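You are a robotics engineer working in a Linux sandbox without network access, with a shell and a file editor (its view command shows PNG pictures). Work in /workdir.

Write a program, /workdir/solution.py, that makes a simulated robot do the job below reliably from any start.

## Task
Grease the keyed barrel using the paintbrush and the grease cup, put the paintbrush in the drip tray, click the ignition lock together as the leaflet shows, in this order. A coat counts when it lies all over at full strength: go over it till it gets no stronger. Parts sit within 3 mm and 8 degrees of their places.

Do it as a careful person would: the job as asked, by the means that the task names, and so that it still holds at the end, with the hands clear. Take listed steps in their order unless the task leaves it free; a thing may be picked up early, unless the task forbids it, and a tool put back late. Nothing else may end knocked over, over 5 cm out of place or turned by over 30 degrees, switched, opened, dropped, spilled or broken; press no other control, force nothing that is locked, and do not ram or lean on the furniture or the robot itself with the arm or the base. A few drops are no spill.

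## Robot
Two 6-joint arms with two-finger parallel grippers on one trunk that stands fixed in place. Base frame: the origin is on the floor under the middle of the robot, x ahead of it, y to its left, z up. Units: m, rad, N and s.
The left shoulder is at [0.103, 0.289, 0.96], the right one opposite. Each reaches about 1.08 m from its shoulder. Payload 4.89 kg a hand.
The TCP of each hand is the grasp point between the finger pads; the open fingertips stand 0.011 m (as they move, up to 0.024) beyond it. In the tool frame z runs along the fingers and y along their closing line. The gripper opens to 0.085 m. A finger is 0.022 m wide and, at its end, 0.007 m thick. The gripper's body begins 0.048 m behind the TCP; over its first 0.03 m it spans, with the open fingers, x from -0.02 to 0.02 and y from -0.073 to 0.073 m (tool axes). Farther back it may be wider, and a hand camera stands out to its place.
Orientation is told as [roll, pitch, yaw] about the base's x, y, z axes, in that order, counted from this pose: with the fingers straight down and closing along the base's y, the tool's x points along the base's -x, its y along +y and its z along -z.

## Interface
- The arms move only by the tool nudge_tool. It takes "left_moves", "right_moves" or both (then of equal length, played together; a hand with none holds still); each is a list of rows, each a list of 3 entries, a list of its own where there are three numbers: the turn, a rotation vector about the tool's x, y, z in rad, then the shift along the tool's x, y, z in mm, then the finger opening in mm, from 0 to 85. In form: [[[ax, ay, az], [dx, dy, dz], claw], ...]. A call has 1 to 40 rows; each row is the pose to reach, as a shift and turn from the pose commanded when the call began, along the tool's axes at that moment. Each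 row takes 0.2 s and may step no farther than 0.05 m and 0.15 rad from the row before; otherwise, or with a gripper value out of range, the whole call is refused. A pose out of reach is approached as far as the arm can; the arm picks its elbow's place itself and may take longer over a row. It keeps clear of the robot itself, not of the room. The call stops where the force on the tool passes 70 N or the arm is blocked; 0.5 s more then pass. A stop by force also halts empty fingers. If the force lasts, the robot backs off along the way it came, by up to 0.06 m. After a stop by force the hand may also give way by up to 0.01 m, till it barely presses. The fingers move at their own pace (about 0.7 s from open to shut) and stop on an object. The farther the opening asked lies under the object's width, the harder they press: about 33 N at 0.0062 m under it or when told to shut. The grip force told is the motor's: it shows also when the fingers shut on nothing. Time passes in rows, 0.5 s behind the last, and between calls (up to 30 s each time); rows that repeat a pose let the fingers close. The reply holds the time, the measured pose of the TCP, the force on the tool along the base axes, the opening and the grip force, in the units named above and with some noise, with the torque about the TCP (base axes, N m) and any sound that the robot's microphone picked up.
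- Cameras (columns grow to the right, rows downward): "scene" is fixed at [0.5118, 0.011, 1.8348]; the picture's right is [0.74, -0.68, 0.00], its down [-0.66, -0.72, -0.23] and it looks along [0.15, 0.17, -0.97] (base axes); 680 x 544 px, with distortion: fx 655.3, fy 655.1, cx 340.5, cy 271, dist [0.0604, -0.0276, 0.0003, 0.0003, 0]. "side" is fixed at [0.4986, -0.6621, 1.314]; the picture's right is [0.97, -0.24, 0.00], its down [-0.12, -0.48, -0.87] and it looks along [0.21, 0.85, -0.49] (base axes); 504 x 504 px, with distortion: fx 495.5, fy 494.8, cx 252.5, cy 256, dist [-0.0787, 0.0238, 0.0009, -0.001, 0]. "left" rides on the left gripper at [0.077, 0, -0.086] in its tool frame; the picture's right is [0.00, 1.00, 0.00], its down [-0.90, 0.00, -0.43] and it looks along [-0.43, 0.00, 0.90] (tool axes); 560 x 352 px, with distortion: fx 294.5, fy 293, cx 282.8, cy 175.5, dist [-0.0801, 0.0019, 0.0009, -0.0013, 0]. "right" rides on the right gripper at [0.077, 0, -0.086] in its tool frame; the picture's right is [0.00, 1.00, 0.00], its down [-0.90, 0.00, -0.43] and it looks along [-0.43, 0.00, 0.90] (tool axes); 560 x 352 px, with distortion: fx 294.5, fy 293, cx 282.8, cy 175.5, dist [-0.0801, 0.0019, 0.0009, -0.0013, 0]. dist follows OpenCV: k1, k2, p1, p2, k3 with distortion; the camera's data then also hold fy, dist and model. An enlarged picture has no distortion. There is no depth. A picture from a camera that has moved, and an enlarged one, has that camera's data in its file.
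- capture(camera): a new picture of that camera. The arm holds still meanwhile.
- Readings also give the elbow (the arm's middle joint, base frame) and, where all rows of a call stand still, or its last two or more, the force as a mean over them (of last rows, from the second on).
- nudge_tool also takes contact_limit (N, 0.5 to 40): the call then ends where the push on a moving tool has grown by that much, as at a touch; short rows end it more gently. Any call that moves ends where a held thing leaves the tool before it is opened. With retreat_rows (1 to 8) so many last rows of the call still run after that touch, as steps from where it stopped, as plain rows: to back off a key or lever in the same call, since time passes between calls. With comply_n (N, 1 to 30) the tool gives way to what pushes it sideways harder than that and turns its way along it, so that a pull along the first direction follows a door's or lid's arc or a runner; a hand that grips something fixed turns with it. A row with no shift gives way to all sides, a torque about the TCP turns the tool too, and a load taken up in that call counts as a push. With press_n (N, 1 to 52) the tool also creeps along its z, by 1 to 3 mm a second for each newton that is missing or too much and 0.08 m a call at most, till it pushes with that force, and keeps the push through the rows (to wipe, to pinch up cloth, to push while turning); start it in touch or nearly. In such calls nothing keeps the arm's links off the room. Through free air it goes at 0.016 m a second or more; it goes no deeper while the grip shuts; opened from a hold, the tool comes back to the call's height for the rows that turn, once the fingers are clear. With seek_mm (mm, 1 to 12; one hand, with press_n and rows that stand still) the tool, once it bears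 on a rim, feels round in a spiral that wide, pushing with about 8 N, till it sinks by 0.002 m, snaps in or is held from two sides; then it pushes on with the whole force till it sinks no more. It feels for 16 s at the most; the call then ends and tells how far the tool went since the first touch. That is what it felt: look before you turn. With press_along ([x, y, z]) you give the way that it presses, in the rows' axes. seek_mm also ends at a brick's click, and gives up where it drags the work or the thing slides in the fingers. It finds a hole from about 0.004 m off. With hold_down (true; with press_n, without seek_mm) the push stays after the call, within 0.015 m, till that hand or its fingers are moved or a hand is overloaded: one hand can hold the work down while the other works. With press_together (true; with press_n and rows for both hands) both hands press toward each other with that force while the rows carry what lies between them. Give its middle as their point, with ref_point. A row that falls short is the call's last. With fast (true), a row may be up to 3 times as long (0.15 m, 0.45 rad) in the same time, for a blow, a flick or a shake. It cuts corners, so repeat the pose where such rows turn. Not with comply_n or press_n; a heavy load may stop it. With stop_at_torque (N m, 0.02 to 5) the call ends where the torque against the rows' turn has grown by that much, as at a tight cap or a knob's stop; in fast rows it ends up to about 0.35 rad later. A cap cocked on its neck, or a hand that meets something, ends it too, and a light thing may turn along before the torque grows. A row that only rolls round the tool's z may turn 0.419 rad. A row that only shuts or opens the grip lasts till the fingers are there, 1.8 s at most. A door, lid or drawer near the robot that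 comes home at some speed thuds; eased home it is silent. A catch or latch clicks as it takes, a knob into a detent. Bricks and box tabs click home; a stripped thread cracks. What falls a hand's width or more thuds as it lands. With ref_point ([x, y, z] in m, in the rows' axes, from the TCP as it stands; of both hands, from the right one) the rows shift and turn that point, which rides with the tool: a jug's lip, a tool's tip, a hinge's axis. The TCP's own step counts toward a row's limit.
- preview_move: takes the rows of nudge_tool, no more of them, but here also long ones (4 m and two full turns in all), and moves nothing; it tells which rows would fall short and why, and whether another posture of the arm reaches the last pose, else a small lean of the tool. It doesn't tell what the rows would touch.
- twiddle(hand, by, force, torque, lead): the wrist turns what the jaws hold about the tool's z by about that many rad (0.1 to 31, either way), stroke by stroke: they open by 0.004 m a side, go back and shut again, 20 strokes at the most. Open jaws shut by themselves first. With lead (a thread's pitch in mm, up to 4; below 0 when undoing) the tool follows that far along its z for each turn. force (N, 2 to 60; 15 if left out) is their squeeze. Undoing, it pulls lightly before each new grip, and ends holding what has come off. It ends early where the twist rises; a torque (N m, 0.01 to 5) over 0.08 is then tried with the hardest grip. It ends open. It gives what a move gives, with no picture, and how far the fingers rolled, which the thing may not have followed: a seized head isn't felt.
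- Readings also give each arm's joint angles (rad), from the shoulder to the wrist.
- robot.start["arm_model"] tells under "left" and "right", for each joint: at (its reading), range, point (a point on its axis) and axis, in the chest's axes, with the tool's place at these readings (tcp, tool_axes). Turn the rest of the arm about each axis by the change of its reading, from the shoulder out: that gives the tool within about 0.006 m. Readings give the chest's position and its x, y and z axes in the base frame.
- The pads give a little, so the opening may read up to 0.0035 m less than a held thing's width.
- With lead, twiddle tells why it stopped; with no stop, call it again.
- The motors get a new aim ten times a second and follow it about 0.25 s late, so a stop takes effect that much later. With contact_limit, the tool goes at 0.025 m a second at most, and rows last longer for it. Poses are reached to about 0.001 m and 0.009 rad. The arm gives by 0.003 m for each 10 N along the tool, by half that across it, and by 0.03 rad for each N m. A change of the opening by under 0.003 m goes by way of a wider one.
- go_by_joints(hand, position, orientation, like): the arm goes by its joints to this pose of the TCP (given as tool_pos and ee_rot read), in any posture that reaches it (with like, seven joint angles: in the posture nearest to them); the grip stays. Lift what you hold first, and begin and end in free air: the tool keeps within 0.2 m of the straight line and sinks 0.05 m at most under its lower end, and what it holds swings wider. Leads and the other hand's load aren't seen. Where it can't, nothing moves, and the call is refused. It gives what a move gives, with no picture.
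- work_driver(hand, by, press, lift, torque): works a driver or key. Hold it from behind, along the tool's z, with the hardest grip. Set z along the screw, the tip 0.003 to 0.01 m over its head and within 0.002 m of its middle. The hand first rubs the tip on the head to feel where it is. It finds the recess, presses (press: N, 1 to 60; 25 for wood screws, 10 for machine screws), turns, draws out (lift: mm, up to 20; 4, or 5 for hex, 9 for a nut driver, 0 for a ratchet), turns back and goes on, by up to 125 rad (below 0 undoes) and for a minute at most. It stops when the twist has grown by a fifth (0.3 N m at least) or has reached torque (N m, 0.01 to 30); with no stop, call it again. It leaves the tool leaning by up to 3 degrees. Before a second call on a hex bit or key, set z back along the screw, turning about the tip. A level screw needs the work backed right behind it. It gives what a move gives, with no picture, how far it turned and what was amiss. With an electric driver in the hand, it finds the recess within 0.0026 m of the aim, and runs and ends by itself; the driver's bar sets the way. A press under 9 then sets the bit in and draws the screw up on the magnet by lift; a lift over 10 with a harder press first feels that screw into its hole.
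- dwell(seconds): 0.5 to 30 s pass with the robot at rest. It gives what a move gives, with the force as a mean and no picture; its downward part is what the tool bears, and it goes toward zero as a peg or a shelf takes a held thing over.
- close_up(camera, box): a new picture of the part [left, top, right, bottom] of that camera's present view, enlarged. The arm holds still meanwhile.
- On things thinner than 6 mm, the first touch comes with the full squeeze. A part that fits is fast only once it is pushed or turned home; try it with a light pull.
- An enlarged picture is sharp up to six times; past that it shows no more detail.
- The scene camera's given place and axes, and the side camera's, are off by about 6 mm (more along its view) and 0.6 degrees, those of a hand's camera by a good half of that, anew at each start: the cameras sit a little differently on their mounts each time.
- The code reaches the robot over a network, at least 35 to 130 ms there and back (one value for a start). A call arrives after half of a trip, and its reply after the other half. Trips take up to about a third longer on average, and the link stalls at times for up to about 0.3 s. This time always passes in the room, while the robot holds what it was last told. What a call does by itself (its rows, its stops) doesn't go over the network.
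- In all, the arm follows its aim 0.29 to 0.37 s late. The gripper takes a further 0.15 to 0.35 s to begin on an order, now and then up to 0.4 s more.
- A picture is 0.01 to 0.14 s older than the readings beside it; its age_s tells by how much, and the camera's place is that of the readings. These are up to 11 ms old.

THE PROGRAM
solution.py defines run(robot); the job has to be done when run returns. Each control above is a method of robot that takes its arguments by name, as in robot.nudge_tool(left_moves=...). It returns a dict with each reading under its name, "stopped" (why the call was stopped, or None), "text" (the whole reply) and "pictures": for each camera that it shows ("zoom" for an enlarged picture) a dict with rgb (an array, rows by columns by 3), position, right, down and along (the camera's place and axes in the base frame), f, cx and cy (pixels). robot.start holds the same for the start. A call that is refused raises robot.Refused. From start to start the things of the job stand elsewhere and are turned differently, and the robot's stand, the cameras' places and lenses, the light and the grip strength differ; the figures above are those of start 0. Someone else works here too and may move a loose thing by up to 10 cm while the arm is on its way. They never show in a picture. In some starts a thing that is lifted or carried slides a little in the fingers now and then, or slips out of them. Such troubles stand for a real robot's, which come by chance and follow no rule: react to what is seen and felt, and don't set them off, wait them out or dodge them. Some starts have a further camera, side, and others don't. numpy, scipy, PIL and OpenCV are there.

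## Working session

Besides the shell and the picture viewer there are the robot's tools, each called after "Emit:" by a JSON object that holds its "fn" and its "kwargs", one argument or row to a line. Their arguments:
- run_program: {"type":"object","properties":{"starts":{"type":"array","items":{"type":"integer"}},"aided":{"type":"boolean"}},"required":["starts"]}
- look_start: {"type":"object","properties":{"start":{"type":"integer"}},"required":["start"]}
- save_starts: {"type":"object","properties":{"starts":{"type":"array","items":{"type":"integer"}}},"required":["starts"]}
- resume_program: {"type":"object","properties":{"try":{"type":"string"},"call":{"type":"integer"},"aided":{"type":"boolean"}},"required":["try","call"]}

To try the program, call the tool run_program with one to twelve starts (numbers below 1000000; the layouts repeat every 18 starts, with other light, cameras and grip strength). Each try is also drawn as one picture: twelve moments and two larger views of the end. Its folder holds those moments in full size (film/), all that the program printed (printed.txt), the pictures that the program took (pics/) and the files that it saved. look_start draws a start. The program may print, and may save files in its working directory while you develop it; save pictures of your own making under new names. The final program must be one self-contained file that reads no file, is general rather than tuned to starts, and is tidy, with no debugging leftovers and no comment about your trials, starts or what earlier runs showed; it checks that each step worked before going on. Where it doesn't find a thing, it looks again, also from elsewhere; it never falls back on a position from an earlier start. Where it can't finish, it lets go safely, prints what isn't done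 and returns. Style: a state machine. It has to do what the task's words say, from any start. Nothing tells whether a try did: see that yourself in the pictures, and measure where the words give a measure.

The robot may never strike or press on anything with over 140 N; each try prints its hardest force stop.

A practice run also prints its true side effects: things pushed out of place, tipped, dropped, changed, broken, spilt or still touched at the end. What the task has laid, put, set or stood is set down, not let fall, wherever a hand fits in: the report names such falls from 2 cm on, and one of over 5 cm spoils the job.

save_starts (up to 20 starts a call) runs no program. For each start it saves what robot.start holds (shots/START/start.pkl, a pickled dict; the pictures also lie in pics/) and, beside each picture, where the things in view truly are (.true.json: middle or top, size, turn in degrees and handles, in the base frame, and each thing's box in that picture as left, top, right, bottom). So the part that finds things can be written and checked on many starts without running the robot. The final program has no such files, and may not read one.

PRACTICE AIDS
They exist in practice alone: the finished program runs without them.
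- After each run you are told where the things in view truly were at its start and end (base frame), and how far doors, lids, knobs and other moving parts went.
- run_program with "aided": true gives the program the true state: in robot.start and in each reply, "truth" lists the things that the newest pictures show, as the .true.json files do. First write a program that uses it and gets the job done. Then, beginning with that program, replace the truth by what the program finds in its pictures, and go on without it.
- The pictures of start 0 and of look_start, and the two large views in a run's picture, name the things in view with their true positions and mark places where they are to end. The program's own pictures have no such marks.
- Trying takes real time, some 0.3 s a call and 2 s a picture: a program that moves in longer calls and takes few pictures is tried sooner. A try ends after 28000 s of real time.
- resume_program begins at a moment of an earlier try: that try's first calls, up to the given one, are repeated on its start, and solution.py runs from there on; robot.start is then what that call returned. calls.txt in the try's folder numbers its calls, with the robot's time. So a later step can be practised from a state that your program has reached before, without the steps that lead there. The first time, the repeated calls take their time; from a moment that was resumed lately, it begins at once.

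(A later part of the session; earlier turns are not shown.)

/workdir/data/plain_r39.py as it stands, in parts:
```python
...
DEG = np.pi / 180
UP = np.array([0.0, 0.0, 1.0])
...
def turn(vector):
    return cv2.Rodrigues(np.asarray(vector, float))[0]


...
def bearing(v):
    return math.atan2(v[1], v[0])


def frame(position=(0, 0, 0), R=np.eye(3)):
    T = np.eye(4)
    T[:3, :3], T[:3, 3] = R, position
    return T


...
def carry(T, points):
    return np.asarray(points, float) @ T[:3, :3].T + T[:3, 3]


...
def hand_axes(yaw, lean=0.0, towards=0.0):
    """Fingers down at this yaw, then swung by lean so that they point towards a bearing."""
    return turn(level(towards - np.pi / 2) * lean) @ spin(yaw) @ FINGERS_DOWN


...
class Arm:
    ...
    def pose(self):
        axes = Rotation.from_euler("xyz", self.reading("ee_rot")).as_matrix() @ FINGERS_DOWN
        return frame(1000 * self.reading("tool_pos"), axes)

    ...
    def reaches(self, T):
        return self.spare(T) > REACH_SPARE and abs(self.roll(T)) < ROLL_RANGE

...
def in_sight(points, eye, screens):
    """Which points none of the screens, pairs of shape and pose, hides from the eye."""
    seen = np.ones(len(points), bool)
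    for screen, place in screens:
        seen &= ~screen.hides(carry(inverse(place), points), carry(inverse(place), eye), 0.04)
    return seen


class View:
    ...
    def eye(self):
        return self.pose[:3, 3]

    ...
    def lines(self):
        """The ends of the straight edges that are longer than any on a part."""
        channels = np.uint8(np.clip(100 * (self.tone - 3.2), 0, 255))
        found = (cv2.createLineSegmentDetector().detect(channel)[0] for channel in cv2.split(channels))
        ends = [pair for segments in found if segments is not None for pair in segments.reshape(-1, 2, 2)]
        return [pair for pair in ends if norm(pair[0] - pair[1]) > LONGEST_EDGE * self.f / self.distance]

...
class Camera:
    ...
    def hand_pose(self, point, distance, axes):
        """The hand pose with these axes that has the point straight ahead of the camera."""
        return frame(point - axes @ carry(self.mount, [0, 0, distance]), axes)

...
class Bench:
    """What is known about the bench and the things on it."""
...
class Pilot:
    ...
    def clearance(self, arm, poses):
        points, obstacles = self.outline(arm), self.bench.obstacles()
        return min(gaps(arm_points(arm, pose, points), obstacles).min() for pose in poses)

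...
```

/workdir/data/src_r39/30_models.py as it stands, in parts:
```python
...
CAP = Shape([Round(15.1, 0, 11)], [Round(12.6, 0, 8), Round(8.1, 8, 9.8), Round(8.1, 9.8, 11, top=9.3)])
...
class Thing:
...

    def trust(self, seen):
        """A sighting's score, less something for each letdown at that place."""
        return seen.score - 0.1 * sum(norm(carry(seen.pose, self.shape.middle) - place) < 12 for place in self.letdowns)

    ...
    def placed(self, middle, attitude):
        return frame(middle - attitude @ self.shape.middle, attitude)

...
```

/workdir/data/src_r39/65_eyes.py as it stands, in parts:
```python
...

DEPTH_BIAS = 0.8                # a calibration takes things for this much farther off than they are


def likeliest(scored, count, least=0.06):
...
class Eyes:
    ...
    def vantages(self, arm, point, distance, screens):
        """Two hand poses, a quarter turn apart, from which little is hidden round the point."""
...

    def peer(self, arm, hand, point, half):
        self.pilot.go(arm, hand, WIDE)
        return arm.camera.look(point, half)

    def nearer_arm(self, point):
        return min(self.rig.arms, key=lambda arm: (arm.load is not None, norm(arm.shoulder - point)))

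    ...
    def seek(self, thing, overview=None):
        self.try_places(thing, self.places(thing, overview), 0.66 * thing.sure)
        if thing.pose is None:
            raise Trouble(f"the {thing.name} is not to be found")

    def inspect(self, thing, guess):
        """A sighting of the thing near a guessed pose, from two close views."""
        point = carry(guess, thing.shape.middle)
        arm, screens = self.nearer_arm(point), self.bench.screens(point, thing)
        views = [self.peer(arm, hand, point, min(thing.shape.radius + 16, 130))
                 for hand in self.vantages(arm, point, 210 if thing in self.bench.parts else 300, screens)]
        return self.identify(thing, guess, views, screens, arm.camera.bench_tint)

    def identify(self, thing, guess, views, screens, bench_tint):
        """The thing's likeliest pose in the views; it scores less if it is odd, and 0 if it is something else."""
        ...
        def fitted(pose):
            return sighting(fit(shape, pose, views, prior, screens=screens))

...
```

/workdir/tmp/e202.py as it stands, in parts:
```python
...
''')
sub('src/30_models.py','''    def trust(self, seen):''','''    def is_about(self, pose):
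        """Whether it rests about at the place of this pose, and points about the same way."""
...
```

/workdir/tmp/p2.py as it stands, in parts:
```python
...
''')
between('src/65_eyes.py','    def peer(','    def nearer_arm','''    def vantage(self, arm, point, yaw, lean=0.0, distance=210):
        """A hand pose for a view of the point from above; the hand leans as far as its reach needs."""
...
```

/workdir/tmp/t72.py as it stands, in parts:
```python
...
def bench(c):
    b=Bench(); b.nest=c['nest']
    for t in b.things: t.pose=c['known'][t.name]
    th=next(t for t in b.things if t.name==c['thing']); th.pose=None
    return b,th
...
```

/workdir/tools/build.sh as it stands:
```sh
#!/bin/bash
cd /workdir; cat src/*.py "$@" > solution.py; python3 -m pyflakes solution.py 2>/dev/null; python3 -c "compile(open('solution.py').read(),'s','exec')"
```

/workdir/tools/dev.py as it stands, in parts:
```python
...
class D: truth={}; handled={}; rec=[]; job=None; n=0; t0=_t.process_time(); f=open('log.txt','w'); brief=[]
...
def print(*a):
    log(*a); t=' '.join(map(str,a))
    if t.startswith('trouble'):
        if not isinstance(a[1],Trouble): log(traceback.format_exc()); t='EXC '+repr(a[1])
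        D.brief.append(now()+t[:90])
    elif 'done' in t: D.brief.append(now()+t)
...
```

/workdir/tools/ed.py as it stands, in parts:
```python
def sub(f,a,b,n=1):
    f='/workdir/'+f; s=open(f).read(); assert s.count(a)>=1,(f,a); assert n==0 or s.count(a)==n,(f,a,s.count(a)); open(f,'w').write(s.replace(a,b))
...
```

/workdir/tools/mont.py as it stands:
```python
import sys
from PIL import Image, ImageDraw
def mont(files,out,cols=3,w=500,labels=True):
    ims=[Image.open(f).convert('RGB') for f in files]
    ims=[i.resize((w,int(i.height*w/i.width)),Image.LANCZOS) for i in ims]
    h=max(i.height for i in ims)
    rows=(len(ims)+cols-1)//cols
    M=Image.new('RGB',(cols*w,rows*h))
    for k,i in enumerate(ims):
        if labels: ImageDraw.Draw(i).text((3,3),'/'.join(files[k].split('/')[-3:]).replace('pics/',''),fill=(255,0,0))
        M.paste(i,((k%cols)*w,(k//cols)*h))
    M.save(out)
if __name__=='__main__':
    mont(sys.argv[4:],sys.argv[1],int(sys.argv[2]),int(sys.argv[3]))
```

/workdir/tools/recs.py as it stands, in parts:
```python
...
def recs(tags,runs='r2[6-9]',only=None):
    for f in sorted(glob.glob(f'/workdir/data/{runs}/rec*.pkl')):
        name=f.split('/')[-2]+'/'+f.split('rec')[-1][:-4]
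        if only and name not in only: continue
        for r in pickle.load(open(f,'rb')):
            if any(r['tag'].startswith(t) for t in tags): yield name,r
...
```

```bash
cd /workdir; cat src/55_plan.py; sed -n '/^def hand_axes/,/^class Load/p' src/*.py | head -60; sed -n '/    def feel/,/    def press/p' src/10_arm.py
```

```text
# ---------------------------------------------------------------- planning grasps

HOVER = 42.0        # the hand waits this far above its grasp
MOST_LEAN = 66 * DEG
LEANS = DEG * np.array([0, 7, -7, 15, -15] + [sign * a for a in range(25, 125, 10) for sign in (1, -1)])


@dataclass
class Stance:
    """A hand's pose on a grip, in the thing's frame and before its yaw about the thing's axis."""
    grip: Grip
    lean: float
    pose: np.ndarray
    cost: float


@dataclass
class Plan:
    arm: Arm
    grip: Grip
    grasp: np.ndarray   # the hand's pose at the thing
    goal: np.ndarray    # the thing's pose when it is put down
    cost: float


def stances(grips, leans, depths=(2, 4, 6.5, 10), aside=0.0):
    """The stances in which the pads, their middle or a strip aside of it, cover enough of the grip; firmest first."""
    found = []
    for grip, lean, share, depth in itertools.product(grips, leans, (0.2, 0.5, 0.8), depths):
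        axes = FINGERS_DOWN @ turn([0, lean, 0])
        tips = UP * (grip.low + share * (grip.high - grip.low)) + axes @ (aside * np.sign(axes[2, 0]), 0, depth)
        on_pad = (np.outer(np.arange(grip.low + 0.25, grip.high, 0.5), UP) - tips) @ axes
        covered = 0.5 * np.sum((np.abs(on_pad[:, 0]) < 10) & (on_pad[:, 2] < -0.7))
        if covered >= 4:
            slant = abs(math.sin(lean))
            cost = grip.cost + 0.8 * slant + max(0, 14 - covered) / 5 + 0.35 * max(0, 5 - depth) * slant
            found.append(Stance(grip, lean, frame(tips - tip_length(grip.width) * axes[:, 2], axes), cost))
    return sorted(found, key=lambda stance: stance.cost)


@lru_cache(maxsize=None)
def hand_points(grip):
    """Points on a hand that is about to close on this grip."""
    shut = hand_shape(grip.width).samples[:, :3]
    return np.vstack([hand_shape(grip.span).samples[::2, :3], shut[shut[:, 2] > 18]])


def way_out(hand):
    """The steepest way up along the faces of the pads."""
    return unit(UP - hand[:3, 1] * hand[2, 1])


def arm_points(arm, hand, points):
    """Points of the hand and its load, and the sides of the wrist that face the bench and the leaflet."""
    joints = arm.joints(hand)
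    return np.vstack([carry(hand, points), joints - 62 * UP, joints + 62 * unit((1, 0, -0.6))])


def strain(arm, hand, grip, obstacles):
    """How awkward a hand pose is to reach and how tight it is there; infinite if it will not do."""
    if -hand[2, 2] < math.cos(MOST_LEAN):
        return np.inf
    hover = shifted(hand, HOVER * way_out(hand))
    spare, roll = min(arm.spare(hand), arm.spare(hover)), abs(arm.roll(hand))
    if spare < REACH_SPARE or roll > ROLL_RANGE - 10 * DEG:
        return np.inf
    points = arm_points(arm, hand, hand_points(grip))
    clear = gaps(points, obstacles)
    if clear.min() < 0.8 or any(gaps(points + up * way_out(hand), obstacles).min() < 0.8 for up in (14, 28, HOVER)):
        return np.inf
    return 3 * np.sum(np.maximum(0, 1 - clear / 6) ** 2) + max(0, 25 - spare) / 25 + 0.08 * roll + 1 + hand[2, 2]


def landing(arm, seat, grip, goals, obstacles):
    """The least awkward hand pose that brings a thing, seated so in the hand, to one of the goals."""
    best, unseat = (np.inf, None), inverse(seat)
    for cost, goal in goals:
        if cost < best[0] - 0.3:
            hand = goal @ unseat
            best = min(best, (cost + strain(arm, hand, grip, obstacles), hand), key=lambda entry: entry[0])
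    return best


def plan_move(thing, goals, any_yaw, choices, arms, obstacles):
    """The best way to take the thing to one of the goals, which are pairs of cost and pose; or None.

    With any_yaw, the thing may arrive turned about its own axis.
    """
    best, loosest = None, np.inf
    for stance in choices:
        if stance.cost > loosest:
            break
        grip, landings = stance.grip, {}
        for arm, yaw in itertools.product(arms, grip.yaws_on(thing.pose)):
            hold, key = frame(R=spin(yaw)) @ stance.pose, (arm, None if any_yaw else yaw)
            grasp = thing.pose @ hold
            if stance.cost + landings.get(key, [0])[0] >= (best.cost if best else np.inf):
                continue
            cost = stance.cost + strain(arm, grasp, grip, obstacles)
            if cost == np.inf or thing.shape.distance(carry(hold, hand_shape(grip.width + 4).samples[:, :3])).min() < 1:
                continue
            if key not in landings:
                landings[key] = landing(arm, inverse(stance.pose if any_yaw else hold), grip, goals, obstacles)
            cost += landings[key][0]
            if cost < (best.cost if best else np.inf):
                best = Plan(arm, grip, grasp, landings[key][1] @ inverse(hold), cost)
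                loosest = min(loosest, cost - 0.2, stance.cost + max(0.8, cost / 3))
    return best


class Planner:
    """Chooses the goals for a thing and finds the grasp that takes it there."""

    def __init__(self, rig, bench):
        self.rig, self.bench = rig, bench
        self.slack = 0.0        # in a tight place, the fingers may be stopped this much short of their grasp

    @property
    def idle(self):
        return [arm for arm in self.rig.arms if arm.load is None]

    def obstacles(self, *without):
        return [(shape, shifted(pose, -self.slack * UP)) for shape, pose in self.bench.obstacles(*without)]

    def seat_goals(self, part):
        yaws = np.arange(0, 359 * DEG, part.period) if part.period else ANY_YAW
        return [(0.0, self.bench.nest @ frame(part.seat * UP, spin(yaw))) for yaw in yaws]

    def spot_goals(self, part, attitudes):
        """The free places with each of the attitudes, which are pairs of cost and turn; but not as the part is now."""
        goals = [(0.3 * rank + cost, frame(spot - (part.points @ attitude[2]).min() * UP, attitude))
                 for rank, spot in enumerate(self.bench.free_spots(part)) for cost, attitude in attitudes]
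        return [(cost, goal) for cost, goal in goals if not part.is_about(goal)]

    def standing_goals(self, part):
        """Upright on a free place; a round part is squat, and rights itself from a slant."""
        slants = (0,) if part.period else (0, 22 * DEG, -22 * DEG)
        return self.spot_goals(part, [(2 * abs(slant), spin(yaw) @ turn([0, slant, 0]))
                                      for slant in slants for yaw in ANY_YAW[::3]])

    def lying_goals(self, part):
        """On its side with its top towards the robot, from where a hand can stand it up."""
        axis = part.pose[:3, 2]
        headings = [bearing(axis)] if abs(axis[2]) < 0.7 else bearing(part.pose[:3, 0]) + ANY_YAW[::6]
        return self.spot_goals(part, [
            (abs(off), spin(np.pi + off - heading) @ swing(axis, level(heading)) @ part.pose[:3, :3])
            for heading in headings for off in (0, 35 * DEG, -35 * DEG)])

    def held_goals(self, arm):
        """On a free place, tilted as the thing now is in the hand."""
        return self.spot_goals(arm.load.thing, [(0.0, spin(yaw) @ arm.carried[:3, :3]) for yaw in ANY_YAW[::2]])

    def brush_goals(self, pose, lifts):
        """The brush over a pose, rolled any way and lifted a little, as the fingers need room under it."""
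        return [(0.2 * lift, shifted(pose, lift * UP) @ frame(R=spin(yaw))) for lift in lifts for yaw in ANY_YAW]

    def rest_goals(self):
        return self.brush_goals(self.bench.nest @ BRUSH_ON_REST, (0, 3, 6, 10, 14))

    def tray_goals(self):
        brush, floor = self.bench.brush, carry(self.bench.tray.pose, (0, 0, 8.4))
        poses = [brush.placed(floor, self.bench.tray.pose[:3, :3] @ turn([end, 0, 0])) for end in (LYING, -LYING)]
        return [goal for pose in poses for goal in self.brush_goals(pose, (3, 7, 10, 13, 16, 19))]

    def to_seat(self, part, *without):
        goals = self.seat_goals(part)
        loose = [(other.shape, other.pose) for other in self.bench.loose(part, *self.bench.fitted, *without)]
        if gaps(carry(goals[0][1], part.points), loose).min() < 4:
            return None
        return plan_move(part, goals, not part.period, stances(part.grips, LEANS[:7]), self.idle,
                         self.obstacles(part, *without))

    def to_spot(self, part, *without):
        """To a free place, upright if that can be done at once and else on its side."""
        obstacles, ways = self.obstacles(part, *without), [(self.standing_goals(part), True)]
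        ways += [(self.lying_goals(part), False)] if tilt_of(part.pose) > 50 * DEG else []
        leans, aside = (np.pi - LEANS, -7) if tilt_of(part.pose) > 125 * DEG else (LEANS, 7)
        choices = [stances(part.grips, leans), stances(part.grips, leans[5:], aside=aside)]
        plans = (plan_move(part, goals, any_yaw, choice, self.idle, obstacles)
                 for goals, any_yaw in ways for choice in choices)
        return next(filter(None, plans), None)

    def to_hold(self, barrel, *without):
        """The barrel by the flats of its key, in line with the left hand."""
        return plan_move(barrel, self.standing_goals(barrel), True, stances([KEY_FLATS], LEANS[:1]), [self.rig.left],
                         self.obstacles(barrel, *without))

    def to_paint(self, brush, *without):
        """The brush deep in the right hand, slanting forward like a pen."""
        return plan_move(brush, self.tray_goals(), True, stances([HANDLE], [60 * DEG], [9]), [self.rig.right],
                         self.obstacles(brush, *without))

    def to_rest(self, brush, *without):
        return self.lay_brush(self.rest_goals(), without)

    def to_tray(self, brush, *without):
        return self.lay_brush(self.tray_goals(), without)

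    def lay_brush(self, goals, without):
        brush, choices = self.bench.brush, stances([HANDLE, HANDLE_MIDDLE], [LYING], (3.0, 6.5))
        return plan_move(brush, goals, True, choices, self.idle, self.obstacles(brush, *without))

    def goal_for(self, arm, *choices):
        """The goal that suits what the hand holds, from the first of these lists that has one."""
        for goals in choices:
            hand = landing(arm, arm.load.seat, arm.load.grip, goals, self.bench.obstacles())[1]
            if hand is not None:
                return hand @ arm.load.seat
        raise Trouble(f"there is no room to put down the {arm.load.thing.name}")

    def resting_place(self, arm):
        """Where to put what the hand holds out of the way."""
        if arm.load.thing is self.bench.brush:
            return self.goal_for(arm, self.rest_goals(), self.tray_goals())
        return self.goal_for(arm, self.standing_goals(arm.load.thing), self.held_goals(arm))

    def in_the_way(self, thing, planner):
        """A loose thing near this one or near the nest without which the planner finds a way; or None."""
        def distance(other):
            near = gaps(carry(other.pose, other.points), [(thing.shape, thing.pose)], 90)[0]
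            return min(near, norm(other.middle - self.bench.at(0, 0)))

        others = [other for other in self.bench.loose(thing, *self.bench.fitted) if other.grips]
        others = sorted((other for other in others if distance(other) < 80), key=distance)
        for count in range(1, len(others) + 1):
            if planner(thing, *others[:count]):
                return others[count - 1]
        return None

    def clearing(self, thing, planner):
        """What to move first, and how, where the planner cannot take a thing as it lies."""
        brush = self.bench.brush
        moved = brush if self.bench.under_brush(thing) else self.in_the_way(thing, planner) or thing
        if moved is not brush:
            return moved, self.to_spot(moved)
        return brush, self.to_rest(brush) if thing is brush or self.bench.brush_in_tray() else self.to_tray(brush)

def hand_axes(yaw, lean=0.0, towards=0.0):
    """Fingers down at this yaw, then swung by lean so that they point towards a bearing."""
    return turn(level(towards - np.pi / 2) * lean) @ spin(yaw) @ FINGERS_DOWN


@dataclass
class Load:
    def feel(self, goal, limit, step=2.0):
        """Creeps towards the goal; tells whether it touched something on the way."""
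        return self.move(goal, step=step, contact_limit=limit)

    def press(self, way, force, rows=5, **options):
```

```bash
cd /workdir; grep -l "def setup" tools/*.py tmp/*.py; cat tools/chaos.py; cat tmp/lim.py tmp/probe.py; sed -n '/    def reaches/,/^$/p' src/10_arm.py; cat tools/ed.py tools/keep.sh; sed -n 110,200p src/70_hands.py
```

```text
tools/chaos.py
tools/m1.py
tmp/devc.py
tmp/lim.py

TROUBLES=20; LIMIT=1900
def setup(job):
    import os
    seed=int(abs(job.rig.left.pose[:3,3].sum()*1000+job.rig.scene.lens['f']*100))%100000
    rng=np.random.default_rng(seed); log('seed',seed,os.getcwd())
    job.painter.wanting=[]
    names=[t.name for t in (job.bench.brush,*job.bench.parts)]
    drop=set(rng.choice(names,3,replace=False)); skip=set(rng.choice(names[4:],1))
    log('chaos drop',drop,'skip',skip)
    _hover=Hands.hover
    def hover(s,arm,goal):
        th=arm.load.thing
        if th.name in drop:
            drop.discard(th.name)
            way=s.pilot.route(arm,shifted(goal@inverse(arm.load.seat),40*UP))
            way=way[:max(2,int(len(way)*rng.uniform(.2,.8)))]
            o=s.rig.other(arm)
            if min(arm.room(p,o) for p in way)<25: s.pilot.make_way(o)
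            arm.move(*way)
            if th is not s.bench.brush:
                for _ in range(20):
                    T=shifted(arm.aim,25*UP)@frame(R=turn([0,rng.uniform(-1,1),0]))
                    if arm.reaches(T) and s.pilot.clearance(arm,[T])>8 and -T[2,2]>.5: arm.move(T); break
            log('CHAOS drop',th.name,pd(arm.carried))
            arm.jaw=arm.load.grip.span+6; arm.send([arm.aim]*4); arm.jaw=0; arm.send([arm.aim]*5); arm.send([arm.aim]*3)
            log('CHAOS no drop')
        return _hover(s,arm,goal)
    Hands.hover=hover
    _push=Hands.push_home
    def push(s,arm,goal,hand):
        if arm.load.thing.name in skip:
            skip.clear(); arm.feel(shifted(hand,-3*UP),2,step=1.0); log('CHAOS skip press',arm.clicked); return True
        return _push(s,arm,goal,hand)
    Hands.push_home=push
LIMIT=1010
def setup(job):
    def stop(): raise KeyboardInterrupt
    job.take_brush=job.take_barrel=stop
_run=run
def run(robot):
    robot.start['pictures']={c:robot.capture(camera=c)['pictures'][c] for c in ('left','right','scene')}
    _run(robot)
import numpy as np, cv2
def run(robot):
    def show(r,tag):
        for t in r.get('truth') or []:
            if 'barrel' in t['name']: print(tag,{k:v for k,v in t.items() if k not in('box','handles')})
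    s=robot.start
    print({k:v for k,v in s.items() if k.endswith(('tool_pos','ee_rot','width','ft_force'))}); show(s,'start')
    for cam in ('left','right','scene'):
        r=robot.capture(camera=cam); show(r,cam)
        cv2.imwrite(f'p_{cam}.png',np.asarray(r['pictures'][cam]['rgb'],np.uint8)[...,::-1])
    for cam in ('left','right'):
        r=robot.close_up(camera=cam,box=[190,110,380,300])
        cv2.imwrite(f'z_{cam}.png',np.asarray(r['pictures']['zoom']['rgb'],np.uint8)[...,::-1])
    def reaches(self, T):
        return self.spare(T) > REACH_SPARE and abs(self.roll(T)) < ROLL_RANGE

def sub(f,a,b,n=1):
    f='/workdir/'+f; s=open(f).read(); assert s.count(a)>=1,(f,a); assert n==0 or s.count(a)==n,(f,a,s.count(a)); open(f,'w').write(s.replace(a,b))
def between(f,a,b,new):
    f='/workdir/'+f; s=open(f).read(); i=s.index(a); j=s.index(b,i) if b else len(s); open(f,'w').write(s[:i]+new+s[j:])
#!/bin/bash
# keep.sh 033
mkdir -p data/r${1#0}; for d in runs/$1_start*; do s=${d##*start}; cp $d/log.txt data/r${1#0}/log$s.txt; cp $d/rec.pkl data/r${1#0}/rec$s.pkl; cp $d/calls.txt data/r${1#0}/calls$s.txt; done
    def empty(self):
        """Sets down what the hands hold: the brush on its rest, a part on a free place unless it has clicked home."""
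        for arm in self.rig.arms:
            arm.send([arm.aim] * 3)
            arm.ease()
        for arm in filter(None, map(self.rig.holder_of, self.bench.things)):
            if arm.load.thing.snaps and arm.clicked:
                self.let_go(arm)
            else:
                self.put(arm, self.planner.resting_place(arm))

    def lower(self, arm):
        """Lets go of the load on whatever lies under it."""
        if arm.load:
            arm.feel(shifted(arm.aim, (self.bench.nest[2, 3] - arm.aim[2, 3]) * UP), 3, step=4.0)
            self.let_go(arm)

    def aim_at_mate(self, arm, goal):
        """Measures the held part and the one that is to guide it; returns the goal set onto that."""
        part = arm.load.thing
        point = carry(arm.carried, (0, 0, 0))
        views = self.eyes.views(point, 40)
        self.eyes.measure(arm, views)
        if part.mate is None:
            nest = fit(NEST, self.bench.nest, views, stiffness(1, 0.001, 0.003, 0.3), FINE, self.eyes.screens(point))
            return nest @ inverse(self.bench.nest) @ goal
        mate = self.bench.parts[part.mate]
        self.eyes.refine(mate, views, stiffness(1, 0.01, 0.03, 0.3), radius=0, least=0.18)
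        return frame(np.r_[mate.pose[:2, 3], goal[2, 3]], spin(self.bench.twist(mate)) @ goal[:3, :3])

    def push_home(self, arm, goal, hand):
        """Lowers the held part into its place, pressing as far as need be; tells whether it got there."""
        part = arm.load.thing
        arm.feel(shifted(hand, -3 * UP), 3)
        for force, options in ((20 if part.snaps else 8, {}), (26 if part.snaps else 8, {"seek_mm": 3})):
            if arm.clicked or not part.snaps and arm.carried[2, 3] - goal[2, 3] < DOWN:
                return True
            arm.press(-UP, force, rows=8, **options)
            arm.ease()
            if not arm.clicked:
                self.eyes.measure(arm, self.eyes.views(carry(arm.carried, part.shape.middle), 40))
                if arm.carried[2, 3] - goal[2, 3] < DOWN:
                    return True
        return arm.clicked

    def insert(self, arm, goal):
        part = arm.load.thing
        lift = self.hover(arm, goal)
        self.eyes.watch(arm, carry(arm.carried, (0, 0, 0)))
        for _ in range(3):
            goal = self.aim_at_mate(arm, goal)
            if self.push_home(arm, goal, self.line_up(arm, goal, lift - 4)):
                break
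            arm.move(shifted(arm.aim, (goal[2, 3] + lift - arm.carried[2, 3]) * UP), step=5.0)
        else:
            raise Trouble(f"the {part.name} does not go into its place")
        self.let_go(arm)
        part.pose = goal
        self.eyes.refine(part, self.eyes.views(part.middle, 40), stiffness(2, 0.05, 0.08, 2))

    def thumb(self, part):
        """Presses on the top of a part that stands in its place but has not clicked."""
        arm = self.eyes.nearer_arm(part.middle)
        top = carry(part.pose, part.shape.high[2] * UP)
        hand = frame(top + tip_length(part.thumbs) * UP, hand_axes(arm.heading(top)))
        self.pilot.go(arm, shifted(hand, 12 * UP), part.thumbs)
        arm.clicked = False
        arm.feel(shifted(hand, -4 * UP), 3)
        arm.press(-UP, 32, rows=8)
        arm.ease()
        part.clicked = arm.clicked
        self.rise(arm)
        part.lose()
        self.eyes.seek(part)
```

```bash
cd /workdir; export OMP_NUM_THREADS=1; grep -h -E "inspect (face cap|detent ring) .* t(6[0-9]|[7-9][0-9]|1[01][0-9]) " data/r3[1-4]/log* | cut -c1-170 | awk '{print}' | sort -t's' -k1 | head -70
```

```text
 151.8 #58     inspect face cap [209.6 242.8  18.7] t100 y-2 s0.45 raw0.45 guess[210.8 231.6   5.4] 
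 163.4 #62     inspect face cap [75.3 30.1 18.9] t113 y90 s0.00 raw0.52 guess[88.  34.1 17.9] 
 174.7 #66     inspect face cap [  64.5 -213.8   13.4] t70 y-90 s0.52 raw0.52 guess[  88.1 -215.9   17.4] 
 176.7 #69     inspect face cap [  76.  -213.7   15.6] t111 y90 s0.00 raw0.50 guess[  85.5 -216.6   17.4] 
 188.3 #73     inspect face cap [75.8 34.  21.1] t112 y90 s0.00 raw0.52 guess[84.9 34.6 17.6] 
 201.5 #77     inspect face cap [  76.2 -214.3   15. ] t110 y-90 s0.00 raw0.51 guess[  89.7 -230.5   26.8] 
 208.1 #77     inspect face cap [38.3  6.1 24.4] t93 y-90 s0.46 raw0.46 guess[46.5  5.4 24.8] 
 220.3 #84     inspect face cap [ 85.1 -59.2  23.8] t88 y-95 s0.31 raw0.31 guess[ 75.3 -63.4  26.4] 
 222.4 #83     inspect face cap [ 132.4 -142.5   15.1] t108 y93 s0.68 raw0.69 guess[ 120.9 -140.2   26.5] 
 239.7 #91     inspect face cap [  64.5 -120.9   18.9] t74 y-105 s0.47 raw0.47 guess[  74.8 -104.1   26.4] 
 256.3 #97     inspect face cap [75.4 31.9 23.2] t111 y90 s0.00 raw0.56 guess[85.6  9.9 27. ] 
 328.2 #126    inspect face cap [ 100.  -247.1   30.3] t92 y180 s0.42 raw0.43 guess[  85.5 -216.5   17.4] 
 340.4 #130    inspect face cap [92.6 53.2 24.9] t91 y172 s0.45 raw0.45 guess[84.9 34.6 17.6] 
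 510.1 #210    inspect face cap [  98.6 -246.6   26.4] t87 y177 s0.46 raw0.46 guess[  85.5 -216.6   17.4] 
 521.8 #214    inspect face cap [63.4 31.9 19.5] t73 y90 s0.00 raw0.54 guess[84.9 34.7 17.6] 
 688.2 #284    inspect face cap [  92.1 -233.    22.8] t97 y175 s0.44 raw0.44 guess[  85.5 -216.5   17.4] 
 701.9 #290    inspect face cap [75.  31.3 23.1] t112 y90 s0.00 raw0.52 guess[84.9 34.6 17.6] 
 838.7 #350    inspect face cap [  82.9 -214.2   16.6] t96 y-90 s0.47 raw0.47 guess[  85.5 -216.6   17.4] 
 850.6 #354    inspect face cap [92.6 53.9 19.3] t97 y-175 s0.47 raw0.47 guess[84.9 34.9 17.6] 
 926.9 #384    inspect face cap [  95.4 -246.7   26.1] t85 y178 s0.45 raw0.45 guess[  85.5 -216.6   17.4] 
 942.8 #392    inspect face cap [95.1 54.7 15.5] t96 y-174 s0.00 raw0.47 guess[84.9 34.6 17.6] 
1006.2 #431    inspect face cap [106.3  32.8  22.5] t96 y-80 s0.51 raw0.51 guess[100.1  30.8   7.9] 
1017.6 #435    inspect face cap [211.5 249.9  14.9] t97 y6 s0.39 raw0.39 guess[210.9 231.6   5.4] 
1029.4 #439    inspect face cap [  84.6 -217.1   20.3] t96 y-89 s0.55 raw0.55 guess[  84.2 -223.6   17.5] 
1040.9 #443    inspect face cap [  92.5 -202.1   13.6] t78 y87 s0.50 raw0.50 guess[ 109.2 -218.     8.5] 
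1052.8 #447    inspect face cap [ 132.7 -145.3   16.2] t108 y-87 s0.69 raw0.69 guess[ 126.6 -148.6   13.4] 
1109.2 #474    inspect face cap [104.7  29.6  17.9] t107 y-93 s0.55 raw0.55 guess[99.7 35.1  7.9] 
1120.6 #478    inspect face cap [215.9 243.1  19. ] t102 y-6 s0.42 raw0.42 guess[210.7 231.6   5.4] 
1132.2 #482    inspect face cap [  88.5 -244.6   28.9] t93 y178 s0.00 raw0.42 guess[  84.  -219.7   17.5] 
1143.8 #486    inspect face cap [  97.6 -199.1   13.8] t91 y80 s0.43 raw0.43 guess[  88.4 -207.7   17.5] 
1155.6 #490    inspect face cap [ 130.4 -149.2   20.1] t105 y-90 s0.64 raw0.64 guess[ 126.1 -151.2   14.5] 
1195.8 #508    inspect face cap [105.2  38.3  24.5] t98 y-81 s0.49 raw0.49 guess[99.7 35.1  7.9] 
1207.0 #512    inspect face cap [209.7 242.8  18.3] t100 y-2 s0.45 raw0.45 guess[210.9 231.6   5.4] 
1218.8 #516    inspect face cap [  84.3 -213.4   20.4] t96 y-89 s0.53 raw0.53 guess[  84.1 -219.8   17.5] 
1230.1 #520    inspect face cap [ 103.4 -196.7   13.5] t105 y89 s0.53 raw0.59 guess[  88.6 -207.8   17.5] 
1241.1 #508    inspect face cap [  98.8 -246.4   25.8] t84 y178 s0.45 raw0.45 guess[  85.5 -216.8   17.4] 
1241.5 #524    inspect face cap [ 102.  -166.1   29.5] t100 y-104 s0.44 raw0.52 guess[ 125.1 -149.1   18.6] 
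1253.6 #512    inspect face cap [93.8 54.3 16.6] t92 y8 s0.00 raw0.47 guess[84.9 34.6 17.6] 
1323.1 #562    inspect face cap [210.4 249.5  16.3] t97 y7 s0.41 raw0.41 guess[210.8 231.6   5.4] 
1334.5 #566    inspect face cap [  63.3 -204.8   23.2] t72 y86 s0.53 raw0.53 guess[  85.1 -219.8   17.5] 
1345.5 #570    inspect face cap [76.5 29.6 19.8] t112 y90 s0.00 raw0.51 guess[89.7 36.7 17.9] 
1355.8 #574    inspect face cap [  85.  -209.    17.7] t94 y-90 s0.49 raw0.49 guess[  98.  -196.5   12. ] 
1384.3 #584    inspect face cap [73.6 38.1 35.2] t113 y-86 s0.46 raw0.54 guess[65.8 36.4 27.5] 
1460.9 #598    inspect face cap [  99.  -247.5   30.4] t93 y1 s0.41 raw0.42 guess[  85.5 -216.5   17.4] 
1474.4 #604    inspect face cap [94.5 53.5 23.8] t93 y-4 s0.45 raw0.45 guess[84.9 34.7 17.6] 
1501.1 #649    inspect face cap [  99.1 -200.4   29. ] t104 y-90 s0.54 raw0.54 guess[  95.4 -211.8    7.5] 
1512.6 #653    inspect face cap [209.8 242.7  22. ] t106 y-3 s0.36 raw0.43 guess[210.8 231.6   5.4] 
1524.1 #657    inspect face cap [90.8 70.5 29.3] t92 y-0 s0.00 raw0.45 guess[84.7 43.2 18.1] 
1535.0 #661    inspect face cap [97.4 24.3 12.6] t85 y92 s0.46 raw0.46 guess[113.   38.8   8.6] 
1545.8 #665    inspect face cap [  94.1 -197.6    5.5] t71 y92 s0.49 raw0.75 guess[  77.1 -193.1   24.9] 
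1594.5 #685    inspect face cap [  74.4 -219.    17.1] t86 y96 s0.43 raw0.43 guess[  95.4 -211.8    7.5] 
1606.1 #689    inspect face cap [209.8 242.8  18.9] t100 y-2 s0.45 raw0.45 guess[210.8 231.6   5.4] 
1617.5 #693    inspect face cap [94.  70.8 29.6] t87 y1 s0.00 raw0.45 guess[84.6 43.1 18. ] 
1628.1 #697    inspect face cap [97.5 24.5 12.4] t85 y92 s0.46 raw0.47 guess[113.   38.8   8.6] 
1651.5 #705    inspect face cap [94.7 65.4 15.1] t94 y-1 s0.48 raw0.48 guess[92.4 55.4 26.6] 
1666.4 #711    inspect face cap [75.6 25.3 29.4] t86 y83 s0.38 raw0.38 guess[66.  33.3 27.5] 
1687.1 #718    inspect face cap [ -6.  202.5  19.3] t91 y-94 s0.00 raw0.15 guess[ 11.3 193.   23.1] 
1690.4 #696    inspect face cap [  98.8 -233.    22.9] t95 y174 s0.43 raw0.43 guess[  85.5 -216.5   17.4] 
1696.8 #722    inspect face cap [ 123.4 -168.5   13.2] t72 y82 s0.66 raw0.66 guess[ 144.2 -152.3   22.5] 
1704.1 #702    inspect face cap [63.6 31.  18.1] t74 y90 s0.54 raw0.54 guess[85.  34.7 17.6] 
1740.5 #745    inspect face cap [ 100.9 -221.7   20.8] t89 y-96 s0.43 raw0.43 guess[  91.1 -222.9   17.3] 
1752.1 #749    inspect face cap [216.1 243.6  18.4] t100 y-6 s0.42 raw0.42 guess[210.8 231.6   5.4] 
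1763.1 #753    inspect face cap [109.6  51.   12.6] t89 y11 s0.40 raw0.40 guess[112.7  26.7   8.7] 
1774.0 #757    inspect face cap [  87.  -253.7   19.3] t89 y177 s0.40 raw0.44 guess[  80.3 -231.6   17.4] 
1784.7 #761    inspect face cap [ 124.3 -191.8   19.3] t88 y91 s0.00 raw0.43 guess[ 127.9 -176.    14.9] 
1802.9 #766    inspect face cap [101.9  -7.4  18.8] t105 y79 s0.48 raw0.48 guess[75.7  4.2 28.1] 
1813.6 #770    inspect face cap [  95.2 -114.2    1.4] t75 y89 s0.33 raw0.75 guess[ 75.4 -98.4  25.6] 
1827.7 #776    inspect face cap [29.2 12.2 15.2] t91 y82 s0.23 raw0.31 guess[48.4  7.5 24.6] 
1845.4 #781    inspect face cap [73.9 32.6 16.4] t82 y88 s0.42 raw0.42 guess[66.7 31.5 27.5] 
1866.3 #788    inspect face cap [  91.8 -149.9   26.5] t87 y86 s0.55 raw0.55 guess[ 119.1 -139.9   26. ] 
```

```bash
cd /workdir; export OMP_NUM_THREADS=1; cat > tmp/e300.py <<'EOF'
exec(open('/workdir/tools/ed.py').read())
sub('src/65_eyes.py', '''    def peer(self, arm, hand, point, half):
''', '''    def end_on(self, arm, point, axis, screens):
        """A hand pose for a slanting view of the point along a level axis, from either end; or None."""
        ways = [bearing(axis) + end + aside * DEG for aside in (0, 30, -30) for end in (0, np.pi)]
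        hands = (arm.camera.hand_pose(point, 230, hand_axes(way, 25 * DEG, way)) for way in ways)
        return next((hand for hand in hands if arm.reaches(hand) and self.pilot.clearance(arm, [hand]) > 8
                     and in_sight([point], carry(hand @ arm.camera.mount, (0, 0, 0)), screens).all()), None)

    def peer(self, arm, hand, point, half):
''')
sub('src/65_eyes.py', '''        """A sighting of the thing near a guessed pose, from two close views."""
        point = carry(guess, thing.shape.middle)
        arm, screens = self.nearer_arm(point), self.bench.screens(point, thing)
        views = [self.peer(arm, hand, point, min(thing.shape.radius + 16, 130))
                 for hand in self.vantages(arm, point, 210 if thing in self.bench.parts else 300, screens)]
        return self.identify(thing, guess, views, screens, arm.camera.bench_tint)
''', '''        """A sighting of the thing near a guessed pose, from two close views; and a third if it seems to be on edge."""
        point, half = carry(guess, thing.shape.middle), min(thing.shape.radius + 16, 130)
        arm, screens = self.nearer_arm(point), self.bench.screens(point, thing)
        views = [self.peer(arm, hand, point, half)
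                 for hand in self.vantages(arm, point, 210 if thing in self.bench.parts else 300, screens)]
        seen = self.identify(thing, guess, views, screens, arm.camera.bench_tint)
        if seen.score > LIKELY * thing.sure and thing.on_edge(seen.pose):
            point = carry(seen.pose, thing.shape.middle)
            hand = self.end_on(arm, point, seen.pose[:3, 2], screens)
            if hand is not None:
                views.append(self.peer(arm, hand, point, half))
                seen = self.identify(thing, seen.pose, views, screens, arm.camera.bench_tint)
        return seen
''')
sub('src/65_eyes.py', '0.66 * thing.sure', 'LIKELY * thing.sure')
sub('src/65_eyes.py', '''farther off than they are
''', '''farther off than they are
LIKELY = 0.66                   # a sighting with less than this share of a sure score is passed over
''')
sub('src/30_models.py', '''    def trust(self, seen):
''', '''    def on_edge(self, pose):
        """Whether it is flat and stands on its rim at this pose, so that from above it is little more than lines."""
        return self.shape.high[2] < self.shape.high[0] and abs(pose[2, 2]) < 0.5

    def trust(self, seen):
''')
EOF
python3 tmp/e300.py; cat > tmp/res.py <<'EOF'

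LIMIT=2200
def setup(job):
    job.painter.wanting=[]
    _o=job.orient
    def orient():
        r=_o()
        for p in job.bench.parts[:4]:
            p.pose=job.bench.nest@frame(p.seat*UP); p.clicked=p.snaps; job.bench.fitted.append(p)
        return r
    job.orient=orient
    _s=job.survey
    def survey():
        r=_s()
        if not getattr(D,'probed',0):
            D.probed=1; cap=job.bench.parts[4]; keep=cap.pose; cap.pose=None
            for xyz in ((857,-252,766),(863,-237,758),(856,-251,767),(880,-60,757),(885,-150,757)):
                job.eyes.inspect(cap,cap.placed(np.array(xyz,float),np.eye(3)))
            cap.pose=keep
        return r
    job.survey=survey
_run=run
def run(robot):
    robot.start['pictures']={c:robot.capture(camera=c)['pictures'][c] for c in ('left','right','scene')}
    _run(robot)
EOF
tools/build.sh tools/dev.py tmp/res.py; python3 - <<'EOF'
exec(open('/workdir/tools/recs.py').read())
b=Bench()
print([(t.name,t.on_edge(frame(R=turn([np.pi/2,0,0])))) for t in b.things])
print(in_sight([np.zeros(3)],np.array([0,0,100.]),[(CAP,frame((10,0,10)))]))
EOF
```

```text
[('grease cup', np.False_), ('drip tray', np.True_), ('paintbrush', np.False_), ('switch base', np.False_), ('contact rotor', np.False_), ('detent ring', np.True_), ('ignition housing', np.False_), ('face cap', np.True_), ('keyed barrel', np.False_)]
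[False]
```

Emit:
{"fn": "resume_program", "kwargs": {
  "try": "040_start148",
  "call": 523,
  "aided": true
}}

```text
start 148: the program ran to its end; ended at 1815 s after 269 calls; force stops 0; side effects: none; picture: runs/041_start148/film.png
truly, at the start (base frame, m): paintbrush middle [0.641, -0.094, 0.765], turned 90.0 degrees; keyed barrel middle [0.912, 0.188, 0.77], turned -105.0 degrees; grease cup middle [0.737, -0.204, 0.766], turned 131.0 degrees; drip tray top [0.868, -0.107, 0.744], turned -90.0 degrees; switch base middle [0.735, 0.216, 0.76], turned 62.0 degrees; contact rotor middle [0.641, 0.19, 0.749], turned 10.0 degrees; detent ring middle [0.868, 0.122, 0.744], turned -5.0 degrees; ignition housing middle [0.594, 0.126, 0.761], turned -101.0 degrees; face cap middle [0.805, -0.046, 0.755], turned -5.0 degrees
truly, at the end (base frame, m): paintbrush middle [0.868, -0.11, 0.747], turned 90.0 degrees; keyed barrel middle [0.766, -0.018, 0.808], turned -89.0 degrees; grease cup middle [0.737, -0.204, 0.766], turned 131.0 degrees; drip tray top [0.867, -0.107, 0.744], turned -90.0 degrees; switch base middle [0.758, -0.018, 0.762], turned -91.0 degrees; contact rotor middle [0.766, -0.018, 0.773], turned -9.0 degrees; detent ring middle [0.766, -0.018, 0.778], turned -152.0 degrees; ignition housing middle [0.766, -0.018, 0.79], turned -89.0 degrees; face cap middle [0.766, -0.018, 0.808], turned -103.0 degrees
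1536.9 #147 trouble: the keyed barrel slipped out of the right hand
1601.6 #173 trouble: the left hand did not get hold of the keyed barrel
1814.0 #266 the job is done cpu 136s calls 266
```

```bash
cd /workdir; tools/keep.sh 041; grep -v -E "^\s*[0-9.]+ #[0-9]+\s+(~|feel|press|eased|lined|let go)" runs/041_start148/log.txt | cut -c1-190; ls runs/041_start148 | grep ins_cap
```

```text
1185.9 #0     1186 s  ORIENT
1207.9 #10     cal left [766.  -17.2 741.1] 0.01 [-227.    15.9   19.1]
1227.7 #18     cal right [765.6 -17.3 740.2] 0.28 [-227.3   15.8   18.2]
1227.7 #18    1228 s  SURVEY
1244.4 #29     inspect grease cup [ -28.9 -186.8   -0.2] t0 y12 s0.82 raw0.82 guess[ -28.4 -186.8   25.8] | err[-0.1  0.   0.4] Tt0 Ty131.0
1255.2 #33     inspect drip tray [100.9 -90.1   0.8] t0 y180 s0.82 raw0.83 guess[100.4 -90.2   6.3] | err[-0.3 -0.3  2.5] Tt0 Ty-90.0
1267.5 #37     inspect paintbrush [100.7  37.2   5.5] t90 y1 s0.83 raw0.83 guess[100.2 -94.7   9.3] | err[-0.2 -0.5 -1.8] Tt47 Ty90.0
1288.2 #43     inspect face cap [-123.2  144.8   15.8] t90 y-84 s0.59 raw0.59 guess[-129.5  142.    15.2] | err[0.2 0.  1.4] Tt90 Ty-83.0
1304.5 #47     inspect keyed barrel [-34.  114.8   9.6] t0 y43 s0.65 raw0.65 guess[-34.5 113.2  37.4] | err[-0.1 -0.2  1.6] Tt0 Ty-45.0
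1321.3 #53     inspect face cap [-123.2  144.7   15.5] t90 y-84 s0.58 raw0.58 guess[-129.5  142.    15.2] | err[ 0.2 -0.2  1.1] Tt90 Ty-83.0
1332.6 #57     inspect face cap [ 78.3 -98.1  25.1] t88 y91 s0.35 raw0.38 guess[ 82.9 -80.7  28.2] | err[ 212.6 -242.2   11. ] Tt90 Ty-83.0
1343.1 #61     inspect face cap [ 102.8 -204.3   20.6] t114 y-91 s0.39 raw0.70 guess[  87.4 -213.5   20.4] | err[ 226.6 -348.6    4. ] Tt90 Ty-83.0
1353.8 #65     inspect face cap [  91.7 -188.     7.6] t37 y86 s0.11 raw0.17 guess[  86.2 -158.5   20.8] | err[ 223.8 -332.7   -2.3] Tt90 Ty-83.0
1369.1 #71     inspect face cap [125.5  51.2  22. ] t69 y91 s0.00 raw0.36 guess[147.2  88.9  15.1] | err[259.4 -93.    9.6] Tt90 Ty-83.0
1383.2 #77     inspect face cap [-15.3 201.1  25. ] t87 y82 s0.00 raw0.06 guess[  9.8 191.6  23.1] | err[119.   56.2  10.9] Tt90 Ty-83.0
1398.2 #83     inspect face cap [  96.7 -206.8    9.3] t66 y83 s0.36 raw0.53 guess[  91.2 -234.8   25.3] | err[ 230.5 -351.4   -2.9] Tt90 Ty-83.0
1413.6 #89     inspect face cap [  93.4 -205.    18.7] t68 y89 s0.29 raw0.51 guess[  97.2 -219.8   17.3] | err[ 227.3 -349.2    6.4] Tt90 Ty-83.0
1430.4 #95     inspect face cap [  94.8 -208.8   13. ] t68 y85 s0.44 raw0.54 guess[  90.2 -233.8   26.3] | err[ 228.7 -353.4    0.7] Tt90 Ty-83.0
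1441.8 #99     inspect face cap [103.1 -28.1  17.4] t119 y-87 s0.28 raw0.47 guess[114.2 -42.8  16.3] | err[ 227.2 -172.5    0.4] Tt90 Ty-83.0
1452.3 #103    inspect face cap [  94.9 -140.8   14.4] t76 y94 s0.35 raw0.67 guess[ 119.2 -132.8   16.3] | err[ 229.  -284.6    1.4] Tt90 Ty-83.0
1452.3 #103   1452 s  FIT_PART
1452.3 #103    grip face cap right c2.8 w30.2 a25 z-1 lean65 goal [-0.  0. 63.] t0 y-120
1459.7 #105    refine face cap [-123.6  144.5   15.5] t90 y-84 s0.59 d[-0.4 -0.1 -0.1][ 0. -0. -0.] | err[-0.2 -0.3  1.1] Tt90 Ty-83.0
1466.5 #109    gripped w=29.3 f=24
1484.4 #116    weigh face cap [-1.1  0.8 79.5] t1 y-120 s0.61 v2 tool d[ 1.6 -0.2  0. ][0.1 1.1 0.7] | err[-0.2 -0.5  1.7] Tt1 Ty-104.0
1484.4 #116    refine ignition housing [ 0.4 -0.6 29. ] t0 y0 s0.59 d[ 0.4 -0.6  0. ][0.2 0.  0.2] | err[0.2 0.1 0.5] Tt0 Ty-89.0
1500.5 #127    refine face cap [ 0.8 -0.2 63.7] t1 y-120 s0.72 d[0.4 0.4 0.7][0.  0.9 0. ] | err[-0.3  0.6  1.8] Tt0 Ty-104.0
1500.5 #127   1500 s  SURVEY
1514.2 #137    scores [0.74, 0.66, 0.63, 0.44]
1514.2 #137   1514 s  FIT_PART
1514.2 #137    grip keyed barrel right c0.1 w6.4 a0 z41 lean0 goal [-0.  0. 39.] t0 y0
1523.2 #139    refine keyed barrel [-34.7 114.2   9.6] t0 y45 s0.72 d[-0.6 -0.6  0. ][0.  0.  1.6] | err[-0.7 -0.8  1.6] Tt0 Ty-45.0
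1532.3 #145    gripped w=6.2 f=23
1536.9 #147  trouble: the keyed barrel slipped out of the right hand
1536.9 #147   1537 s  RECOVER
1539.8 #149   1540 s  SURVEY
1557.3 #160    inspect keyed barrel [-48.5  69.2  13.2] t98 y-24 s0.57 raw0.57 guess[-62.6  39.3  18. ] | err[-0.7  0.4  2. ] Tt98 Ty83.0
1557.3 #160    scores [0.74, 0.66, 0.63]
1557.3 #160   1557 s  FIT_PART
1557.3 #160    grip keyed barrel left c6.8 w13.6 a95 z26 lean15 goal [-35.3 114.9  15.4] t90 y-90
1585.8 #162    refine keyed barrel [-49.3  68.8  13.2] t98 y-24 s0.63 d[-0.8 -0.4  0. ][ 0.1 -0.   0.2] | err[-1.4 -0.   1.9] Tt98 Ty83.0
1601.6 #173  trouble: the left hand did not get hold of the keyed barrel
1601.6 #173   1602 s  RECOVER
1604.5 #175   1604 s  SURVEY
1621.4 #186    inspect keyed barrel [-49.1  68.7  10.6] t94 y-20 s0.57 raw0.57 guess[-61.3  38.   18. ] | err[ 0.2 -0.3  2.1] Tt94 Ty79.0
1621.4 #186    scores [0.74, 0.67, 0.63]
1621.4 #186   1621 s  FIT_PART
1621.4 #186    grip keyed barrel left c7.8 w13.6 a95 z26 lean15 goal [-35.3 114.9  15.4] t90 y-90
1656.2 #188    refine keyed barrel [-49.9  68.5  10.6] t94 y-20 s0.60 d[-0.8 -0.1  0. ][ 0.  -0.   0.4] | err[-0.4 -0.5  2.1] Tt94 Ty79.0
1664.3 #193    gripped w=13.4 f=24
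1676.7 #199    weigh keyed barrel [-35.4 113.7  21.4] t92 y-91 s0.44 v2 tool d[-0.2 -0.5  1.9][-0.2 -2.   0.7] | err[ 0.  -0.5  0.9] Tt96 Ty35.0
1701.5 #210    inspect keyed barrel [-35.1 115.6  19.7] t95 y-89 s0.63 raw0.63 guess[-64.  113.9  15.5] | err[-0.5  0.5  2.8] Tt94 Ty-19.0
1701.5 #210    grip keyed barrel left c3.2 w13.6 a65 z12 lean30 goal [-35.3 114.9   8. ] t0 y-36
1712.4 #212    refine keyed barrel [-36.6 115.6  19.6] t95 y-89 s0.67 d[-1.5 -0.  -0. ][0.  0.  0.3] | err[-2.1  0.3  2.8] Tt94 Ty-19.0
1719.2 #216    gripped w=12.5 f=24
1732.8 #222    weigh keyed barrel [-36.7 114.4  14.3] t1 y-36 s0.54 v2 tool d[-1.1  0.6  2.9][-0.5  0.6 -0.5] | err[ 0.7  1.1 -0.6] Tt1 Ty-134.0
1758.9 #233    inspect keyed barrel [-36.3 114.    8.6] t0 y135 s0.64 raw0.64 guess[-36.5 115.1  36.5] | err[ 0.5 -0.3  0.7] Tt0 Ty-133.0
1758.9 #233    grip keyed barrel left c0.1 w6.4 a0 z42 lean0 goal [-0.  0. 39.] t0 y-180
1765.2 #235    refine keyed barrel [-36.5 114.    8.6] t0 y137 s0.73 d[-0.2 -0.1  0. ][-0.1  0.1  1.7] | err[ 0.4 -0.3  0.7] Tt0 Ty-133.0
1774.3 #241    gripped w=6.3 f=23
1785.7 #247    weigh keyed barrel [ 0.2  0.1 82.2] t0 y-180 s0.61 v2 tool d[-0.2 -0.2  0.6][ 0.1 -0.  -0. ] | err[0.  0.  0.2] Tt0 Ty-90.0
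1785.7 #247    refine ignition housing [ 0.5 -0.8 28.9] t0 y1 s0.51 d[ 0.1 -0.2 -0.1][-0.  -0.   0.3] | err[-0.6 -0.   0.4] Tt0 Ty-90.0
1802.0 #258    refine keyed barrel [ 1.2 -0.  38.4] t1 y-178 s0.62 d[ 0.7  0.7 -0.6][ 0.  -1.2  1.2] | err[0.4 0.7 0.4] Tt0 Ty-89.0
1802.0 #258   1802 s  SURVEY
1814.0 #266    scores [0.74, 0.66, 0.63]
1814.0 #266  the job is done
v0043_ins_cap.jpg
v0053_ins_cap.jpg
v0057_ins_cap.jpg
v0061_ins_cap.jpg
v0065_ins_cap.jpg
v0071_ins_cap.jpg
v0077_ins_cap.jpg
v0083_ins_cap.jpg
v0089_ins_cap.jpg
v0095_ins_cap.jpg
v0099_ins_cap.jpg
v0103_ins_cap.jpg
```

```bash
cd /workdir; export OMP_NUM_THREADS=1; python3 tools/mont.py tmp/o.jpg 1 1800 runs/041_start148/v0043_ins_cap.jpg runs/041_start148/v0083_ins_cap.jpg runs/041_start148/v0095_ins_cap.jpg; sed -n '/#162 /,/#175 /p' runs/041_start148/log.txt | cut -c1-220; sed -n 163,178p runs/041_start148/calls.txt; tail -3 runs/041_start148/calls.txt; head -3 runs/041_start148/calls.txt
```

```text
1585.8 #162    refine keyed barrel [-49.3  68.8  13.2] t98 y-24 s0.63 d[-0.8 -0.4  0. ][ 0.1 -0.   0.2] | err[-1.4 -0.   1.9] Tt98 Ty83.0
1594.8 #168     let go left w=0.1
1601.6 #173  trouble: the left hand did not get hold of the keyed barrel
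1601.6 #173   1602 s  RECOVER
1603.1 #174     eased [-75.2  51.1  76.2] F[ 0.   0.2 -0.4]
1604.5 #175     eased [-365.  -544.1  278.6] F[ 0.5 -0.8  0.5]
163 402.5 s close_up
164 416.6 s nudge_tool
165 416.8 s close_up
166 421.1 s nudge_tool
167 421.2 s close_up
168 430.0 s nudge_tool
169 430.1 s close_up
170 431.2 s nudge_tool
171 434.3 s nudge_tool
172 435.7 s nudge_tool
173 436.8 s nudge_tool
174 438.4 s nudge_tool
175 443.1 s nudge_tool
176 444.2 s nudge_tool
177 445.2 s nudge_tool
178 449.9 s nudge_tool
790 1814.7 s close_up
791 1814.8 s close_up
792 1815.0 s close_up
1 2.8 s nudge_tool
2 5.5 s nudge_tool
3 5.6 s close_up
```

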